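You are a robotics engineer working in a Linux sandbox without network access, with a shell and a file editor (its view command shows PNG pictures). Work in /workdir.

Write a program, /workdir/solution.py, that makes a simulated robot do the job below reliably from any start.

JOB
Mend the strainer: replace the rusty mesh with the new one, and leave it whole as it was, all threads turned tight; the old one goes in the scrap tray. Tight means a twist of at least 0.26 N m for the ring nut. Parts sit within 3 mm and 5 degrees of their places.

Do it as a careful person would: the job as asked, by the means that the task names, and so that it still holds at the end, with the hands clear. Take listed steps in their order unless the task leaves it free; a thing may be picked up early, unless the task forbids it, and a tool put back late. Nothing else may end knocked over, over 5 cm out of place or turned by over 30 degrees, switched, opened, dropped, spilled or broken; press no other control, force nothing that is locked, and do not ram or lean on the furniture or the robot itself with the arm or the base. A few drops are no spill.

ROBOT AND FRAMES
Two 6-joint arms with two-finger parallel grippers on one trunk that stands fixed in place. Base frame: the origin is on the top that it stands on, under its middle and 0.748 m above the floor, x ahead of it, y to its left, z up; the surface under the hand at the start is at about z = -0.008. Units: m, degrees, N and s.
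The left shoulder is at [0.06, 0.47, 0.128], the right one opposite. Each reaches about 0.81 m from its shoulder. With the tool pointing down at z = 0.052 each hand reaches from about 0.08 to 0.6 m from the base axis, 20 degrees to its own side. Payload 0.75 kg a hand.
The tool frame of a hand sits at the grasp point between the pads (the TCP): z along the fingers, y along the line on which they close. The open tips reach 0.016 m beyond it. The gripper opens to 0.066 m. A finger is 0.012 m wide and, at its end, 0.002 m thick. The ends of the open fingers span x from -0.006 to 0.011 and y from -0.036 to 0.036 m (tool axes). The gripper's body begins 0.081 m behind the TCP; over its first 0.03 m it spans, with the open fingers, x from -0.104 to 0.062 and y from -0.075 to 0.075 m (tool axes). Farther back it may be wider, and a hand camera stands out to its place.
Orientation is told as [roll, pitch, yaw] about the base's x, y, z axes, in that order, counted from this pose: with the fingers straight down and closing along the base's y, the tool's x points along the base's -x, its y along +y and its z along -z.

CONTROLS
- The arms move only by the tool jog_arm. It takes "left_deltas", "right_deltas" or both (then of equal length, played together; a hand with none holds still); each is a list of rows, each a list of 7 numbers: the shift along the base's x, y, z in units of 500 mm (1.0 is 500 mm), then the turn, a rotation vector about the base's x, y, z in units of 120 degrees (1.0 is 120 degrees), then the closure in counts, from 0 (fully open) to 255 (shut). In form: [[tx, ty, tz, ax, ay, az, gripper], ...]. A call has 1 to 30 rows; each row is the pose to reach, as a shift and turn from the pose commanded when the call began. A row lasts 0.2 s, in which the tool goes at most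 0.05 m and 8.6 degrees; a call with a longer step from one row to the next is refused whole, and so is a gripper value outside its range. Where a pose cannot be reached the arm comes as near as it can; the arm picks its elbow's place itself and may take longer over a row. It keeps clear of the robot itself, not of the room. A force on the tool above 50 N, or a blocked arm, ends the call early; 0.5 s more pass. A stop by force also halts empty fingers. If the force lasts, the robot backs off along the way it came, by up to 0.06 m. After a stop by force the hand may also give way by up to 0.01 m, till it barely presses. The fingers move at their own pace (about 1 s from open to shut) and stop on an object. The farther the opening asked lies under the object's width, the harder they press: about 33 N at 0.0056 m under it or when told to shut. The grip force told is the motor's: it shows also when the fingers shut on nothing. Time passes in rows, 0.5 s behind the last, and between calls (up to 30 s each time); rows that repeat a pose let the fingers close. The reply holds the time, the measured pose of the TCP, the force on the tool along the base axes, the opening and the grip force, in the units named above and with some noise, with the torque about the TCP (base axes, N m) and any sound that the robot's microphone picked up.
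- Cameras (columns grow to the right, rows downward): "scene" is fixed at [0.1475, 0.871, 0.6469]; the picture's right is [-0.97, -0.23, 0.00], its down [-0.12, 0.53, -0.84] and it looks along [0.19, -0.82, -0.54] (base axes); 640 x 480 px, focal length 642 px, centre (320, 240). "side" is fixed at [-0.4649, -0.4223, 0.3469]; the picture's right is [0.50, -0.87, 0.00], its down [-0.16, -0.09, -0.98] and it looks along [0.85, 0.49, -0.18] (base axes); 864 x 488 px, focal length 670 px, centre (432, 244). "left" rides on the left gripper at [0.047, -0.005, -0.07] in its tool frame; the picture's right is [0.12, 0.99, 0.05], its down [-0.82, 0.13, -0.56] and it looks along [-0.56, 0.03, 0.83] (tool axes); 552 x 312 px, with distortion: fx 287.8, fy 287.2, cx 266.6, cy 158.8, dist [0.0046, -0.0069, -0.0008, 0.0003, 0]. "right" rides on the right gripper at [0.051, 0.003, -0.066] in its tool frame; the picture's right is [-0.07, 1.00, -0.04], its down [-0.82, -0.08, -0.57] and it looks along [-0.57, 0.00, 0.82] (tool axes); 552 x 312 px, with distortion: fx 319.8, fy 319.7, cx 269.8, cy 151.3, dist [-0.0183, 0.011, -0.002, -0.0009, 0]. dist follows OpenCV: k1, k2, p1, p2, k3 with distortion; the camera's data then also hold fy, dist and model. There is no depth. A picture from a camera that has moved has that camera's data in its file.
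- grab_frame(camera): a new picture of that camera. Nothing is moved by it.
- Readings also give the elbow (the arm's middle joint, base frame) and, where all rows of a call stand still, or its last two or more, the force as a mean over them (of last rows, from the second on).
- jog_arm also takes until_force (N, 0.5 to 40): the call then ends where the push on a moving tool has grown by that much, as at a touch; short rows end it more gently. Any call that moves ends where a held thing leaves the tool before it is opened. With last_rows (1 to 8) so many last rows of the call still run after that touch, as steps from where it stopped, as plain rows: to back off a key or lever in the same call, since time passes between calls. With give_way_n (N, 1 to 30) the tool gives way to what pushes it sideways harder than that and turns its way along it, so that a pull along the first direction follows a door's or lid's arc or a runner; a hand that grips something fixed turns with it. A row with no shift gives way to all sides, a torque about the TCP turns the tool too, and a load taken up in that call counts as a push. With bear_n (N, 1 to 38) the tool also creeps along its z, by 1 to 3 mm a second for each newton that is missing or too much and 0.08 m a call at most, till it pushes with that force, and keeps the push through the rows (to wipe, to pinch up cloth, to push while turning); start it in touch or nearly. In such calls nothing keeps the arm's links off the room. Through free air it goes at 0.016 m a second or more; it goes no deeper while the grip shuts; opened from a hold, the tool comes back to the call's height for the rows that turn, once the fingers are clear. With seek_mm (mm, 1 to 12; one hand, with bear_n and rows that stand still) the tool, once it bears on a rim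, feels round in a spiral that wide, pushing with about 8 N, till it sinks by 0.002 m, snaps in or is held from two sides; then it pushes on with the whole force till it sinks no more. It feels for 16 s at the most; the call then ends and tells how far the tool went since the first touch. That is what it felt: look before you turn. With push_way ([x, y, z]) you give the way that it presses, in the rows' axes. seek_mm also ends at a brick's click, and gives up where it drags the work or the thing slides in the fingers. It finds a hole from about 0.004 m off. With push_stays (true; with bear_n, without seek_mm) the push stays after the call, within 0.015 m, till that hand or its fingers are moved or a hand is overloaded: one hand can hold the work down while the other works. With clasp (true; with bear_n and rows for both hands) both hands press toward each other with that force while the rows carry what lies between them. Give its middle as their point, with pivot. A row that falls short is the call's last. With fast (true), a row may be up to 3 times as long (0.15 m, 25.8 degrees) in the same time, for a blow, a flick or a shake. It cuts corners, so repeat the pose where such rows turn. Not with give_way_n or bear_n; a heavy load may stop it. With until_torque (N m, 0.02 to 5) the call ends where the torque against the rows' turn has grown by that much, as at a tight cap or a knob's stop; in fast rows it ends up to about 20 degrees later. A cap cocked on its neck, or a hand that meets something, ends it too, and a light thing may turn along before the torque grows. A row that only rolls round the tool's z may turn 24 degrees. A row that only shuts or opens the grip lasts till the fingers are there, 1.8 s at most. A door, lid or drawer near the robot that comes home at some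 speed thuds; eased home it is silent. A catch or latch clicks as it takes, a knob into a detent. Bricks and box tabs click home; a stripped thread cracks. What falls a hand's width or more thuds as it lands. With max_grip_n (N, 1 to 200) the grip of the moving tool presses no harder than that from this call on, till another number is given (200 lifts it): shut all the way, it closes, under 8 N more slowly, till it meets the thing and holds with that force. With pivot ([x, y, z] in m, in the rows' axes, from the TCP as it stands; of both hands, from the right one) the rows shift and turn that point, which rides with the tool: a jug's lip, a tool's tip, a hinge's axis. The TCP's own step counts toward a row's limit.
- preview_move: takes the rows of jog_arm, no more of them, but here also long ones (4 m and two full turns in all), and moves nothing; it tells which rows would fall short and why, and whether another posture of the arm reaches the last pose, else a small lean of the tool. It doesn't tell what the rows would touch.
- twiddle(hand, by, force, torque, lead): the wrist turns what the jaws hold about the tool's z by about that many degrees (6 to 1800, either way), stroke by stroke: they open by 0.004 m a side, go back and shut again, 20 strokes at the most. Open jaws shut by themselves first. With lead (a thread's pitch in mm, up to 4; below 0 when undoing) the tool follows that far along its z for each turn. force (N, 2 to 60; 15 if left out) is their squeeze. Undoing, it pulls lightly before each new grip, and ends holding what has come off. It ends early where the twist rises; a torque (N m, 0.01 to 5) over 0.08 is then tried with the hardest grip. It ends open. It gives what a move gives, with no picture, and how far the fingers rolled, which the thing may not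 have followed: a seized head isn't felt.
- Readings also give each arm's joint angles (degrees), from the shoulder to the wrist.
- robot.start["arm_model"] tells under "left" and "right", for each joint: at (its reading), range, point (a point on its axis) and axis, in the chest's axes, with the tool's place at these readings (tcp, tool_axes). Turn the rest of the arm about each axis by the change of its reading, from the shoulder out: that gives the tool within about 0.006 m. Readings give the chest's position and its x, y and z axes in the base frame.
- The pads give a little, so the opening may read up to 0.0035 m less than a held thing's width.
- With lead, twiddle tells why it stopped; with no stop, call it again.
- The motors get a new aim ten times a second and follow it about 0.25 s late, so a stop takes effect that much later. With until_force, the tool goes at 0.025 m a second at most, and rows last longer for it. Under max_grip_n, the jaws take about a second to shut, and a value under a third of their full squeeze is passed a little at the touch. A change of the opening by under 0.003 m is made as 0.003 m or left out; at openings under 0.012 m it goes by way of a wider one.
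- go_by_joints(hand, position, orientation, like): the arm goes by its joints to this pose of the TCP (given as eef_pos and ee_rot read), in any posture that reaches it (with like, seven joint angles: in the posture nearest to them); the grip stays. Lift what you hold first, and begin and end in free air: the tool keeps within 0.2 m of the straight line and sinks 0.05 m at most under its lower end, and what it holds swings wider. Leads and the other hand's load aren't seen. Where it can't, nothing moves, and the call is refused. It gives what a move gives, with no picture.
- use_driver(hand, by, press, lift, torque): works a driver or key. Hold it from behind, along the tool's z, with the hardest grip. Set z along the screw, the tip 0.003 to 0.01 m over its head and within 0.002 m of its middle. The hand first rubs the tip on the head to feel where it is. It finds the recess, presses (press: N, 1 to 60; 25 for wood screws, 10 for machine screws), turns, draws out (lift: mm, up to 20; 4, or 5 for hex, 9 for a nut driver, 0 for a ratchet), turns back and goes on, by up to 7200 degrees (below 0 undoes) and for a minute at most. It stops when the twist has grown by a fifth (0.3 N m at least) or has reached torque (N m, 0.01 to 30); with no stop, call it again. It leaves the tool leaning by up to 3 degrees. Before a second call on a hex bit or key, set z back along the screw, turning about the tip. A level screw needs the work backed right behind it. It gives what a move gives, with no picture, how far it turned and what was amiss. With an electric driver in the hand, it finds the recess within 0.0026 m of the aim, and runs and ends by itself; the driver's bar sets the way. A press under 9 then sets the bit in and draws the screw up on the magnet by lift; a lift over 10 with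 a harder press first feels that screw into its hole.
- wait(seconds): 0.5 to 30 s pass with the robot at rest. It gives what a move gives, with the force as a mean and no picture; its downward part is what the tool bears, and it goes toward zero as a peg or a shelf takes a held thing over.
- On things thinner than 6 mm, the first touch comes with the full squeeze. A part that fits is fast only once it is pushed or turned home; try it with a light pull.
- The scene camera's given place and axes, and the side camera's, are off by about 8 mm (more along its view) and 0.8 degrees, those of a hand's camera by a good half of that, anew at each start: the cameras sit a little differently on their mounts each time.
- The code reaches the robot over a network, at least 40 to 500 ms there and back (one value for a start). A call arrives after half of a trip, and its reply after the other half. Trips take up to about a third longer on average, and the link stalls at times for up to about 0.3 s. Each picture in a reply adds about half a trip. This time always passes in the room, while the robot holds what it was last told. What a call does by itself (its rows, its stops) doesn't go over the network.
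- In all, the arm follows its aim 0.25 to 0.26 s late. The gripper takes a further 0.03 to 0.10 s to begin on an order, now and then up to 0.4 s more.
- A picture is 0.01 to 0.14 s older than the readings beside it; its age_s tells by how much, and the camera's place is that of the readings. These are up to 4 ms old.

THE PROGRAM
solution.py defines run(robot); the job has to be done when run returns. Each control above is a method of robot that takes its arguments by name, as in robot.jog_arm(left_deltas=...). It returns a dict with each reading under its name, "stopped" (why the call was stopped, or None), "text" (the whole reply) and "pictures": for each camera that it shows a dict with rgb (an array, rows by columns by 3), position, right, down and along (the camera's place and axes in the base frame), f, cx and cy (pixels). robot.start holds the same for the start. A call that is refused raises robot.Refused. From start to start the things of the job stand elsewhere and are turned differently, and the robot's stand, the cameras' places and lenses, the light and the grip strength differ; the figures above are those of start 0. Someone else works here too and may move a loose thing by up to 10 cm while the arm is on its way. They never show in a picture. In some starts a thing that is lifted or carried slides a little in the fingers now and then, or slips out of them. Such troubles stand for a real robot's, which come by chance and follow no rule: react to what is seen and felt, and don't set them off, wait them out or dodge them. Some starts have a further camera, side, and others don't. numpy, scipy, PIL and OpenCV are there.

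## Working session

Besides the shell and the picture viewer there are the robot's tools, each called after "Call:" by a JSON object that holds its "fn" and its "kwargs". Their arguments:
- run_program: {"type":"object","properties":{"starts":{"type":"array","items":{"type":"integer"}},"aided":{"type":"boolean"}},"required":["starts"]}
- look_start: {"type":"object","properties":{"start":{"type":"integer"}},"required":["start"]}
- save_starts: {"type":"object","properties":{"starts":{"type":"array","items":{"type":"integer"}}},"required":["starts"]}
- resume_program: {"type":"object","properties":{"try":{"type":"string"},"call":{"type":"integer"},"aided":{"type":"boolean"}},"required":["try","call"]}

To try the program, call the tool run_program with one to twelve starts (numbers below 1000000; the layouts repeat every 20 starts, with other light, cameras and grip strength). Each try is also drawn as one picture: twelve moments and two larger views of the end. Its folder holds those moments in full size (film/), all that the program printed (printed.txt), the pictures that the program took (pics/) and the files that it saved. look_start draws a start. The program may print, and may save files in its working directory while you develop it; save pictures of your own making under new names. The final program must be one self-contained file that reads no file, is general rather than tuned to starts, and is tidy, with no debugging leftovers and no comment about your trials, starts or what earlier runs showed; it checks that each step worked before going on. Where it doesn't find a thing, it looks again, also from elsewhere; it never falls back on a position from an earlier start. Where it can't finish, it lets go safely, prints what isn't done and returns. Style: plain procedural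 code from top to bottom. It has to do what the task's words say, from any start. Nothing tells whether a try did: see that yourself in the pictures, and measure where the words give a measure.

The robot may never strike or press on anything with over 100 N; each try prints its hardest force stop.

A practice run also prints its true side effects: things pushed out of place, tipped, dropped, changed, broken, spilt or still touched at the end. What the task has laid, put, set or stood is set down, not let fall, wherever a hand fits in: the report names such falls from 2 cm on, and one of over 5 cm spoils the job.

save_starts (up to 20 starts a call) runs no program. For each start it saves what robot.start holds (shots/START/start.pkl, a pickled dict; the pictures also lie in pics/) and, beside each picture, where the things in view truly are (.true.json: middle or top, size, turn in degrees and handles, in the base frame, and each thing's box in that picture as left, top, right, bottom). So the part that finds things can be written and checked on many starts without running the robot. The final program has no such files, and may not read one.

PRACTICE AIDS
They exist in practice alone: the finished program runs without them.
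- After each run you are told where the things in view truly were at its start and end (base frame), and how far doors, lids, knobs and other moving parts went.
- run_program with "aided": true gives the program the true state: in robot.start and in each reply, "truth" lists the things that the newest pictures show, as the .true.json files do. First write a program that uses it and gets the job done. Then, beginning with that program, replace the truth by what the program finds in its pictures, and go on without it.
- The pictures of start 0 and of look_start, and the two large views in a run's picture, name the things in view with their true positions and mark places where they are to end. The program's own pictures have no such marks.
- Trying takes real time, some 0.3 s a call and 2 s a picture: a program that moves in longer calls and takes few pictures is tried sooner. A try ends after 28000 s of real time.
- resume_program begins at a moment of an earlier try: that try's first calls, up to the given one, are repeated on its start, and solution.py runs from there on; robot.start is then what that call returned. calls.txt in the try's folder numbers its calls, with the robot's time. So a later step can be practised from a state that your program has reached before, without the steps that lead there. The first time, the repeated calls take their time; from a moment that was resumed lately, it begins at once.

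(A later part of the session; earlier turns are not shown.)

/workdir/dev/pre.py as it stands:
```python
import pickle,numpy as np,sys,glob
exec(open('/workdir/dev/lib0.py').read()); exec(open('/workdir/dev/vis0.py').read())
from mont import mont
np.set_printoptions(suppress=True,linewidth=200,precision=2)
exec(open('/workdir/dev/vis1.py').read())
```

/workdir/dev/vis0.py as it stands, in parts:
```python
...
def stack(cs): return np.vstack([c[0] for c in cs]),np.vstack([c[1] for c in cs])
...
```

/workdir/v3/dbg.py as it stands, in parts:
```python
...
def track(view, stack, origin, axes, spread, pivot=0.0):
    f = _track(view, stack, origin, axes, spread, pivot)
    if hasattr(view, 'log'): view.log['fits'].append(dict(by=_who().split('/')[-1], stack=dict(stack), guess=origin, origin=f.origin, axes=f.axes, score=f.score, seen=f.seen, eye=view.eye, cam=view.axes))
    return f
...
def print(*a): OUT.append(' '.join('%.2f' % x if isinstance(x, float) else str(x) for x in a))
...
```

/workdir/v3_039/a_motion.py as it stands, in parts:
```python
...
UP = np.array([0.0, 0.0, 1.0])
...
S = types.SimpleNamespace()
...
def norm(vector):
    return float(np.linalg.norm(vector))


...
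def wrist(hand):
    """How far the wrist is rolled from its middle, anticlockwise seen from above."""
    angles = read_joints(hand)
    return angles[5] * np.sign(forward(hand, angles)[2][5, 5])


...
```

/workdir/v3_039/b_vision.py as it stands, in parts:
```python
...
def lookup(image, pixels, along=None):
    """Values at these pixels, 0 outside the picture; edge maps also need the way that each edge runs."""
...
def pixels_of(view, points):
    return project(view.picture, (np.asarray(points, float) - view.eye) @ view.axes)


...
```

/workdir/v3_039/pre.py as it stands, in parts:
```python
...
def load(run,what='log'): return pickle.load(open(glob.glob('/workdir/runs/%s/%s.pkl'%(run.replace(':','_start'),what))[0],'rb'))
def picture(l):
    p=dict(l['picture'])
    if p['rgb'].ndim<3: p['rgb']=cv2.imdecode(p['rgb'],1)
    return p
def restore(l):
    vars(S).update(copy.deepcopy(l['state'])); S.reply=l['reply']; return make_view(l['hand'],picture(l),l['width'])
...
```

View /tmp/m.png

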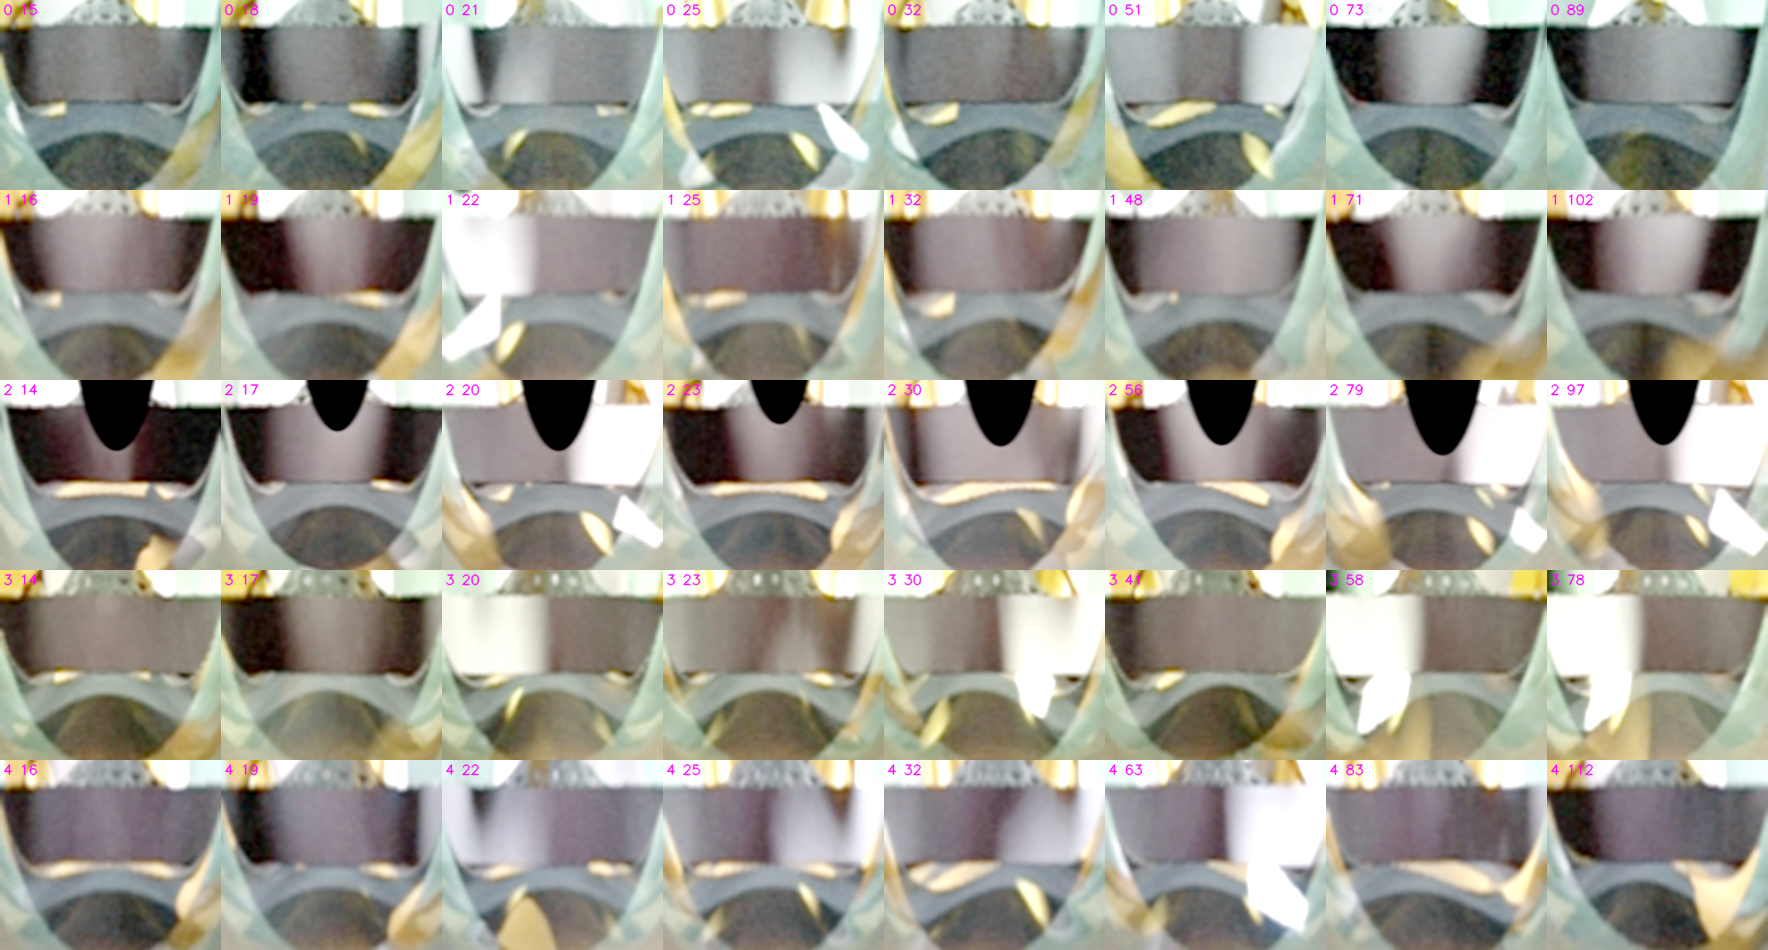

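```bash
cd /workdir && cat > ga.py <<'E'
exec(open('/workdir/v3/pre.py').read())
np.set_printoptions(precision=2)
def arc(view,image,centre,radius,span,reach,sign=0,free=False):
    x=view.tool[:,0]*[1,1,0]; y=view.tool[:,1]*[1,1,0]
    A=np.radians(np.arange(-span,span+.1,2)); D=np.c_[np.cos(A),np.sin(A)]; dr=np.arange(-reach,reach+.01,.05)
    uv=pixels_of(view,centre+(radius+dr)[None,:,None]*(D@[x,y])[:,None]).astype(np.float32)
    p=cv2.GaussianBlur(cv2.remap(image,uv[...,0],uv[...,1],cv2.INTER_CUBIC,borderMode=cv2.BORDER_REPLICATE),(0,0),sigmaX=6,sigmaY=1)
    g=np.gradient(p,axis=1)/.05
    g=np.linalg.norm(g,axis=2) if g.ndim>2 else np.maximum(g*sign,0)
    g=g*lookup(~view.hidden,uv[:,len(dr)//2])[:,None]
    g=g/(g.max(1,keepdims=True)+5)
    G=np.mgrid[-1.5:1.51:.1,-1.5:1.51:.1].reshape(2,-1).T*reach/2.4
    sc=g[np.arange(len(A)),np.clip(np.round((G@D.T+reach)/.05).astype(int),0,len(dr)-1)].mean(1); e=G[sc.argmax()]
    if free: D=np.c_[D,np.ones(len(D))]; e=np.r_[e,0]
    for _ in range(4):
        m=np.where(abs(dr-(D@e)[:,None])<.5,g,0); i=m.argmax(1); r=dr[i]; w=m.max(1)/(1+((r-D@e)/.15)**2)
        e=np.linalg.lstsq(D*w[:,None]**.5,r*w**.5,rcond=None)[0]
    return e,sc.max(),centre+e[:2]@[x,y]
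def gauge_bowl(l,r=17,z=50):
    v=restore(l); h=l['hand']; rgb=v.picture['rgb'].astype(np.float32)
    f=track(v,{'ring':-10},S.head[h]+(S.stack['ring']+10)*UP,np.eye(3),(1.5,1.5,1,.1,.1,.01))
    top=f.origin+9.2*UP
    eo,so,co=arc(v,rgb,top,28.4,100,1.2,free=True); eb,sb,cb=arc(v,rgb,top,20.6,70,1.2)
    blue=rgb[...,2]-.45*rgb[...,0]
    ei,si,ci=arc(v,blue,top+(z-66.4)*UP,r,64,2.4,1)
    ef=arc(v,blue,ci,r,64,1.2,1,True)[0]
    return eo,eb,ei,ef,np.array([so,sb,si]),v
if __name__=='__main__':
  for s in range(5):
    L=load('040:%d'%s)
    b=[i for i,l in enumerate(L) if 'grip_ring/swivel' in l['tag']]
    for i in b[:5]: print(s,i,*gauge_bowl(L[i])[:5])
E
python3 ga.py
```

```text
0 15 [0.25 0.01 0.02] [-0.27  0.04] [-0.71 -1.75] [-1.08 -0.84  0.77] [0.82 0.79 0.12]
0 18 [0.13 0.02 0.03] [-0.3  -0.07] [-1.06 -1.64] [-0.53 -0.52  0.35] [0.8  0.79 0.2 ]
0 21 [0.12 0.03 0.01] [-0.22 -0.34] [-1.21 -1.65] [-1.17 -0.73  0.86] [0.82 0.74 0.31]
0 25 [-0.06  0.01  0.05] [-0.11  0.08] [-0.02 -1.54] [ 0.09 -0.39  0.17] [0.82 0.8  0.25]
0 28 [0.12 0.03 0.03] [-0.12 -0.05] [-0.14  1.38] [-0.84  0.37  0.85] [0.77 0.77 0.31]
1 16 [0.4  0.04 0.01] [-0.21  0.07] [ 0.85 -1.57] [ 0.69 -0.91 -0.33] [0.81 0.79 0.12]
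1 19 [0.1  0.02 0.06] [-0.16  0.01] [ 1.47 -0.86] [ 0.14 -0.48  0.32] [0.82 0.84 0.18]
1 22 [0.02 0.02 0.07] [-0.34 -0.17] [-1.1  -1.71] [-1.74 -0.74  1.07] [0.82 0.75 0.25]
1 25 [0.02 0.03 0.04] [-0.09 -0.02] [ 0.41 -1.84] [-2.7  -0.4   1.12] [0.9  0.85 0.15]
1 28 [-0.07 -0.01  0.12] [-0.06 -0.01] [-0.53  1.77] [-0.08  0.17  0.17] [0.77 0.77 0.36]
2 14 [ 0.1  -0.    0.13] [-0.04  0.02] [-0.09 -1.36] [-0.33 -0.06  0.35] [0.6  0.92 0.29]
2 17 [0.43 0.01 0.1 ] [-0.17  0.11] [-0.95  1.69] [-0.01  0.55 -0.09] [0.61 0.79 0.16]
2 20 [ 0.3  -0.09 -0.02] [-0.22  0.25] [-0.92  1.86] [-1.65  0.8   0.97] [0.56 0.79 0.23]
2 23 [ 0.31  0.04 -0.01] [-0.04  0.04] [-0.66 -0.12] [-0.55 -0.06  0.52] [0.66 0.93 0.29]
2 26 [0.16 0.02 0.02] [-0.02  0.03] [-0.45  1.11] [ 0.14  0.11 -0.09] [0.59 0.83 0.25]
3 14 [ 0.32  0.02 -0.01] [-0.05 -0.14] [-0.36 -1.22] [-0.59  0.19  0.53] [0.77 0.81 0.16]
3 17 [ 0.07 -0.    0.07] [-0.23 -0.18] [0.2  0.84] [-0.73 -0.04  0.59] [0.71 0.92 0.12]
3 20 [ 0.05  0.11 -0.03] [-0.08 -0.11] [-1.27  1.38] [-0.5   0.33  0.17] [0.82 0.84 0.17]
3 23 [-0.08 -0.02  0.14] [-0.21 -0.1 ] [0.4  0.76] [-1.69 -0.32  1.16] [0.76 0.82 0.1 ]
3 26 [0.14 0.03 0.06] [-0.22  0.08] [1.21 1.47] [0.27 0.13 0.03] [0.78 0.75 0.07]
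4 16 [-0.03 -0.01  0.07] [ 0.05 -0.05] [-1.36 -1.42] [ 0.34 -0.58 -0.41] [0.83 0.87 0.21]
4 19 [ 0.38  0.   -0.04] [-0.44 -0.07] [-0.15  0.52] [-1.35 -0.38  1.25] [0.78 0.8  0.16]
4 22 [-0.08  0.03  0.05] [-0.57  0.38] [-0.23  1.75] [-0.16  0.52  0.11] [0.78 0.75 0.16]
4 25 [0.   0.01 0.04] [-0.21 -0.16] [-0.52 -1.51] [-0.3  -0.44  0.01] [0.82 0.73 0.25]
4 28 [ 0.07  0.05 -0.02] [-0.39  0.08] [0.4  1.21] [-0.31 -0.08  0.32] [0.79 0.77 0.14]
```

```bash
cd /workdir && cat > ga2.py <<'E'
exec(open('/workdir/ga.py').read().split("if __name__")[0])
R_=np.arange(13,24,.1); Z=np.arange(30,66,1.); acc=np.zeros((len(Z),len(R_),3)); A=np.radians(np.arange(-60,61,2)); D=np.c_[np.cos(A),np.sin(A)]; n=0
for s in range(5):
    L=load('040:%d'%s)
    for i in [i for i,l in enumerate(L) if 'grip_ring/swivel' in l['tag']][:5]+[i for i,l in enumerate(L) if 'straddle/hover' in l['tag']]:
        l=L[i]; v=restore(l); h=l['hand']; rgb=v.picture['rgb'].astype(np.float32)
        f=track(v,{'ring':-10},S.head[h]+(S.stack['ring']+10)*UP,np.eye(3),(1.5,1.5,1,.1,.1,.01)); x=v.tool[:,0]*[1,1,0]; y=v.tool[:,1]*[1,1,0]; n+=1
        for k,z in enumerate(Z):
            uv=pixels_of(v,f.origin+(z-57.2)*UP+R_[None,:,None]*(D@[x,y])[:,None]).astype(np.float32)
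            acc[k]+=np.median(np.gradient(cv2.remap(rgb,uv[...,0],uv[...,1],cv2.INTER_CUBIC),axis=1),0)*10
acc/=n
for k in range(0,len(Z),2): j=acc[k,:60,2].argmax(); print(Z[k],R_[j].round(1),acc[k,j])
E
python3 ga2.py
```

```text
30.0 14.1 [0.7  0.57 0.73]
32.0 14.6 [0.7  0.49 0.73]
34.0 15.0 [0.87 0.48 0.63]
36.0 17.4 [0.35 0.65 0.6 ]
38.0 17.6 [0.38 0.72 0.78]
40.0 17.9 [0.46 0.76 0.81]
42.0 18.3 [0.35 0.72 0.77]
44.0 17.8 [0.39 0.36 0.82]
46.0 18.3 [0.38 0.41 0.78]
48.0 13.0 [5.13 5.77 5.96]
50.0 13.0 [11.29 13.88 15.09]
52.0 13.5 [13.6  16.11 17.65]
54.0 14.0 [14.23 17.77 19.42]
56.0 14.6 [18.38 22.16 24.15]
58.0 15.2 [24.13 28.33 30.33]
60.0 15.9 [27.7  32.25 34.05]
62.0 16.4 [23.38 27.69 29.34]
64.0 17.0 [14.79 18.16 20.73]
```

```bash
cd /workdir && sed -i 's/r=17,z=50/r=15.9,z=60/' ga.py && python3 ga.py
```

```text
0 15 [0.25 0.01 0.02] [-0.27  0.04] [0. 0.] [ 0.  0. -0.] [0.82 0.79 0.78]
0 18 [0.13 0.02 0.03] [-0.3  -0.07] [ 0.06 -0.01] [-0.04 -0.    0.04] [0.8  0.79 0.76]
0 21 [0.12 0.03 0.01] [-0.22 -0.34] [ 0.05 -0.03] [ 0.07  0.01 -0.06] [0.82 0.74 0.72]
0 25 [-0.06  0.01  0.05] [-0.11  0.08] [0.03 0.02] [-0.12  0.02  0.11] [0.82 0.8  0.64]
0 28 [0.12 0.03 0.03] [-0.12 -0.05] [0.01 0.09] [-0.02  0.    0.01] [0.77 0.77 0.77]
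1 16 [0.4  0.04 0.01] [-0.21  0.07] [-0.11 -0.02] [-0.01  0.    0.01] [0.81 0.79 0.76]
1 19 [0.1  0.02 0.06] [-0.16  0.01] [-0.09  0.05] [-0.08  0.    0.07] [0.82 0.84 0.73]
1 22 [0.02 0.02 0.07] [-0.34 -0.17] [-0.07  0.09] [-0.18 -0.04  0.16] [0.82 0.75 0.64]
1 25 [0.02 0.03 0.04] [-0.09 -0.02] [-0.02  0.  ] [-0.06 -0.    0.05] [0.9  0.85 0.76]
1 28 [-0.07 -0.01  0.12] [-0.06 -0.01] [-0.15  0.03] [-0.12 -0.01  0.1 ] [0.77 0.77 0.71]
2 14 [ 0.1  -0.    0.13] [-0.04  0.02] [-0.34 -0.16] [-0.05  0.    0.04] [0.6  0.92 0.78]
2 17 [0.43 0.01 0.1 ] [-0.17  0.11] [0.58 0.1 ] [-0.08 -0.    0.06] [0.61 0.79 0.79]
2 20 [ 0.3  -0.09 -0.02] [-0.22  0.25] [0.03 0.32] [-0.26  0.09  0.25] [0.56 0.79 0.68]
2 23 [ 0.31  0.04 -0.01] [-0.04  0.04] [-0.15 -0.19] [ 0.01 -0.01  0.  ] [0.66 0.93 0.78]
2 26 [0.16 0.02 0.02] [-0.02  0.03] [ 0.26 -0.16] [-0.01 -0.    0.01] [0.59 0.83 0.64]
3 14 [ 0.32  0.02 -0.01] [-0.05 -0.14] [-0.13 -0.01] [-0.06 -0.    0.05] [0.77 0.81 0.82]
3 17 [ 0.07 -0.    0.07] [-0.23 -0.18] [ 0.07 -0.05] [-0.06 -0.    0.05] [0.71 0.92 0.8 ]
3 20 [ 0.05  0.11 -0.03] [-0.08 -0.11] [0.15 0.03] [-0.09  0.    0.08] [0.82 0.84 0.77]
3 23 [-0.08 -0.02  0.14] [-0.21 -0.1 ] [ 0.14 -0.11] [-0.08 -0.    0.07] [0.76 0.82 0.82]
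3 26 [0.14 0.03 0.06] [-0.22  0.08] [ 0.24 -0.02] [-0.04 -0.    0.03] [0.78 0.75 0.8 ]
4 16 [-0.03 -0.01  0.07] [ 0.05 -0.05] [-0.35 -0.03] [-0.27 -0.01  0.22] [0.83 0.87 0.78]
4 19 [ 0.38  0.   -0.04] [-0.44 -0.07] [-0.1  -0.12] [ 0.11 -0.   -0.09] [0.78 0.8  0.79]
4 22 [-0.08  0.03  0.05] [-0.57  0.38] [-0.15  0.11] [ 0.08  0.01 -0.07] [0.78 0.75 0.76]
4 25 [0.   0.01 0.04] [-0.21 -0.16] [-0.06 -0.03] [-0.03  0.01  0.03] [0.82 0.73 0.77]
4 28 [ 0.07  0.05 -0.02] [-0.39  0.08] [ 0.14 -0.07] [ 0.03 -0.   -0.03] [0.79 0.77 0.79]
```

```bash
cd /workdir && cat > ga3.py <<'E'
exec(open('/workdir/ga.py').read().split("if __name__")[0])
import re
for run in sys.argv[1:]:
    L=load(run); d=glob.glob('runs/'+run.replace(':','_start'))[0]; print('==',run)
    ok=[any(float(x.split(':')[1])>.4 for x in t.split() if ':' in x) for t in open(d+'/out.txt') if t.startswith('  test')]; j=-1; s=''
    E=lambda l: '%.2f,%.2f'%tuple(gauge_bowl(l)[2])
    for i,l in enumerate(L):
        if l['hand']!=l['state'].get('worker'): continue
        if 'test/grip_ring/swivel' in l['tag']:
            j+=1; print(re.sub(r'\b0\.','.',s+' => '+E(l)),ok[j]); s=''
        elif 38<l['width']<41:
            v=restore(l); y=(v.tool.T@(l['fits'][-1]['origin']-v.tcp))[1]
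            s+='w%.0f %s>%s(%.2f) '%(wrist(l['hand']),E(L[i-1]),E(l),y)
E
python3 ga3.py 040:0 040:1 040:2 040:3 040:4 041:0 041:3
```

```text
== 040:0
 => .00,.00 True
w1 .67,.37>.58,-.14(.16) w88 .13,.63>.06,.17(.08)  => .18,.07 True
w-5 .74,-.15>.66,-.15(.00) w78 .24,.74>.22,.79(-.09) w84 .22,.79>.10,.55(.06)  => .61,.27 False
w-4 .29,-.80>.27,-.36(.21) w92 .36,.39>.27,.09(.16)  => .29,-.19 False
w-25 -.14,-.97>-.18,.11(-.12) w-22 -.14,.17>-.19,.03(.02) w116 .09,-.12>.08,-.22(.19)  => .11,-.02 True
w5 -.91,.11>-.84,-.05(-.01) w85 -.18,-.91>-.11,-.41(.07)  => -.31,-.02 False
w-3 -.18,.81>-.25,.43(-.04) w106 -.29,-.45>-.24,-.41(.02)  => -.30,.32 False
== 040:1
 => -.11,-.02 True
w8 .47,.49>.46,-.31(.65) w8 .50,-.18>.41,.05(.13) w86 -.01,.70>-.07,.53(.04)  => .34,.27 False
w83 -.85,.11>-.76,.47(-.17) w85 -.74,.34>-.81,.47(-.00)  => -.27,.77 False
w10 -.52,-.74>-.56,-.85(.98) w75 .83,-.35>.74,-.62(.43) w75 .72,-.37>.69,-.43(.25)  => .27,-.49 False
w-7 -.56,-.87>-.51,-.69(.51) w-7 -.57,-.67>-.52,.02(-.31) w-7 -.51,.02>-.52,.08(-.33) w101 .01,-.18>-.15,-.11(-.12) w102 -.03,-.19>-.17,-.15(-.08)  => -.42,-.05 False
w5 -.73,.55>-.75,-.46(.77) w94 .40,-.59>.33,-.03(-.02)  => -.11,-.32 False
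w15 -.78,-.47>-.89,-.61(.63) w88 .39,-.72>.37,.30(-.02)  => .32,-.14 False
== 040:2
 => -.34,-.16 True
w2 .48,.29>.46,.42(-.31) w8 .54,.39>.44,.06(.29) w70 .81,.40>.70,.30(.05)  => .57,.16 False
w10 -.44,-.47>-.55,-.44(-.04) w67 .18,-.70>.07,-.14(.02)  => -.01,-.11 True
w-1 .44,-.18>1.05,-.29(.36) w-3 .31,-.45>.32,.19(-.18) w87 -.05,.37>-.12,.40(-.16)  => .31,.35 False
w6 .86,-.06>.70,.02(.46) w88 .22,.69>.24,.48(-.20)  => .67,.10 False
w88 -.52,.37>-.43,.37(-.13)  => -.08,.83 False
w-8 .46,-.76>.40,.03(-.04) w79 -.02,.49>-.00,.37(-.10)  => .36,.33 False
== 040:3
 => -.13,-.01 True
w1 -.91,-.19>-.93,-.21(.13) w88 .12,-.96>.19,.09(-.04)  => .24,-.04 True
w-2 .82,.26>.77,.20(-.15) w92 -.28,.74>-.34,.17(-.08)  => .16,.35 False
w-2 -.91,.12>-.91,.07(-.03) w91 -.09,-.86>-.15,-.05(-.05)  => .02,.04 True
w5 -.87,.11>-.93,.07(-.05) w79 -.34,-.81>-.27,.03(-.35) w72 -.29,.01>-.29,-.05(-.03)  => -.16,.12 True
w2 -.20,-.78>-.22,-.15(.17) w-0 -.23,-.12>-.25,-.08(.09) w83 .08,-.18>.01,-.13(-.04)  => .02,-.13 True
w-12 -.69,-.03>-.68,.01(-.14) w100 .34,-.70>.38,-.39(-.14)  => -.13,-.39 False
== 040:4
 => -.35,-.03 True
w-1 .67,.54>.63,.64(-.61) w8 .48,.79>.55,.53(.02) w87 -.43,.73>-.50,.95(-.80) w85 -.37,.84>-.50,.45(-.21) w99 -.43,.30>-.52,.26(.16)  => .03,.40 False
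w5 -1.05,-.29>-1.13,-.31(.06)  => -.87,-.66 False
w-8 -1.07,-.19>-1.00,.50(-.50) w101 -.30,-1.13>-.27,.62(-.96)  => .55,.26 False
w-7 -.17,-1.10>-.21,-.04(.15) w101 -.02,-.13>-.13,-.25(.48)  => -.35,-.19 True
w-3 -.97,.16>-1.03,-.05(.19) w97 .13,-.92>.03,-.85(.29)  => -.91,-.53 False
w-9 -1.05,.51>-1.01,.13(.15) w77 -.33,-1.12>-.35,.32(-.10)  => .06,.34 False
== 041:0
 => -.55,.07 True
w45 -1.11,-.12>-1.10,-.46(.76) w45 -1.09,-.49>-1.12,-.35(.09) w-56 -.14,1.15>-.20,.30(-.05)  => -.27,.20 False
w-55 .50,.71>.52,.19(.06) w54 -.22,.44>-.30,.19(-.04)  => -.07,.36 False
w36 .90,.17>.53,-.62(.60) w25 .21,-.63>.15,-.41(.08) w-37 -.40,-.46>-.65,.04(.29) w-37 -.57,.03>-.67,.01(-.09)  => -.52,-.02 False
w-49 .28,-.68>.21,-.06(.10) w69 .03,.48>-.06,-.32(.20)  => -.56,.11 False
w40 -.68,-.39>-.66,-.44(.59) w21 -.71,-.20>-.70,-.26(.45) w26 -.72,-.22>-.75,-.24(.00) w-67 -.27,.64>-.22,.70(.10)  => -.63,.35 False
w-55 -.49,.50>-.56,.50(-.12) w59 -.18,-.54>-.22,-.63(.53)  => -.80,.23 False
== 041:3
 => -.16,.20 True
w36 .61,-.58>.60,-.07(-.06) w-43 .15,-.55>.11,-.25(-.13)  => .10,-.30 False
w-53 .25,.81>.21,.20(-.11) w44 -.28,.26>-.33,.20(-.05)  => .15,.22 False
w36 -.82,-.32>-.82,-.26(-.16) w-48 -.17,.75>-.11,.33(-.06)  => -.20,.14 True
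w-50 -.55,.60>-.56,.05(-.09) w38 .02,-.60>.00,-.00(-.08)  => -.03,-.04 True
w39 .91,.19>.89,.18(-.17) w-59 .04,-.81>.05,-.63(.05)  => .42,-.53 False
w-47 -.66,.52>-.66,.58(-.27) w-47 -.64,.45>-.64,.59(-.58) w32 -.64,-.57>-.57,-.20(-.11)  => -.39,.34 False
```

```bash
cd /workdir && ls && wc -l v3/* && cat mk3.py && cat ed.py
```

```text
__pycache__
bw.py
dev
ed.py
fg.py
ga.py
ga2.py
ga3.py
gz.py
hd.py
js.py
kb.py
kd.py
mk.sh
mk2.sh
mk3.py
mont.py
ob.py
pics
pol.py
res.py
rg.py
rr.py
runs
see.py
shots
solution.py
st.py
start0
tab.py
tr.py
tw.py
v2
v3
v3_029
v3_033
v3_039
v3_knoboff
xp
xp_det.py
xp_det2.py
  322 v3/a_motion.py
  333 v3/b_vision.py
   41 v3/c_shapes.py
  120 v3/d_room.py
   56 v3/dbg.py
  268 v3/e_find.py
  272 v3/f_handle.py
  335 v3/g_job.py
   25 v3/pre.py
 1772 total
"""mk3.py [stop=N] [res=RUN:STEP] [final] [extra=FILE]"""
import sys,glob,pickle,base64,zlib,os,py_compile
a=dict((x.split('=')+[''])[:2] for x in sys.argv[1:])
s=''.join(open(f).read() for f in sorted(glob.glob('/workdir/v3/[a-z]_*.py')))
if 'final' in a: s=''.join(l for l in s.splitlines(True) if '# DBG' not in l)
else:
    res=None
    if 'res' in a:
        run,i=a['res'].split(':'); i=int(i); d=glob.glob('/workdir/runs/%s'%run)[0]; l=pickle.load(open(d+'/steps.pkl','rb'))[i]
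        res=(i,base64.b64encode(zlib.compress(pickle.dumps(dict(l['state'],reply=l['reply'])))).decode())
        c=[x.split() for x in open(d+'/calls.txt')]; c=min((x for x in c if x[0].isdigit()),key=lambda x:abs(float(x[1])-l['reply']['t']))
        print(os.path.basename(d),'call',c,l['name'],l['reply']['t'])
    s+='\nRESUME = %r\nSTOP = %s\n'%(res,a.get('stop',999))+open('/workdir/v3/dbg.py').read()
    if 'extra' in a: s+=open(a['extra']).read()
open('/workdir/solution.py','w').write(s); py_compile.compile('/workdir/solution.py')

def sub(f,a,b,n=1):
    f='/workdir/v3/'+[x for x in __import__('os').listdir('/workdir/v3') if x.startswith(f)][0]
    s=open(f).read(); assert s.count(a)==1 or (n==0 and a in s),(f,a,s.count(a)); open(f,'w').write(s.replace(a,b))
def fn(name,new):
    "replace a top-level function"
    import glob,re
    for f in glob.glob('/workdir/v3/[a-z]_*.py'):
        s=open(f).read(); m=re.search(r'^def %s\(.*\n(?:(?:[ ].*)?\n)*'%name,s,re.M)
        if m:
            old=m.group(0); tail=old[len(old.rstrip('\n')):]
            open(f,'w').write(s[:m.start()]+(new.strip('\n')+tail if new.strip() else '')+s[m.end():]); return
    raise KeyError(name)
```

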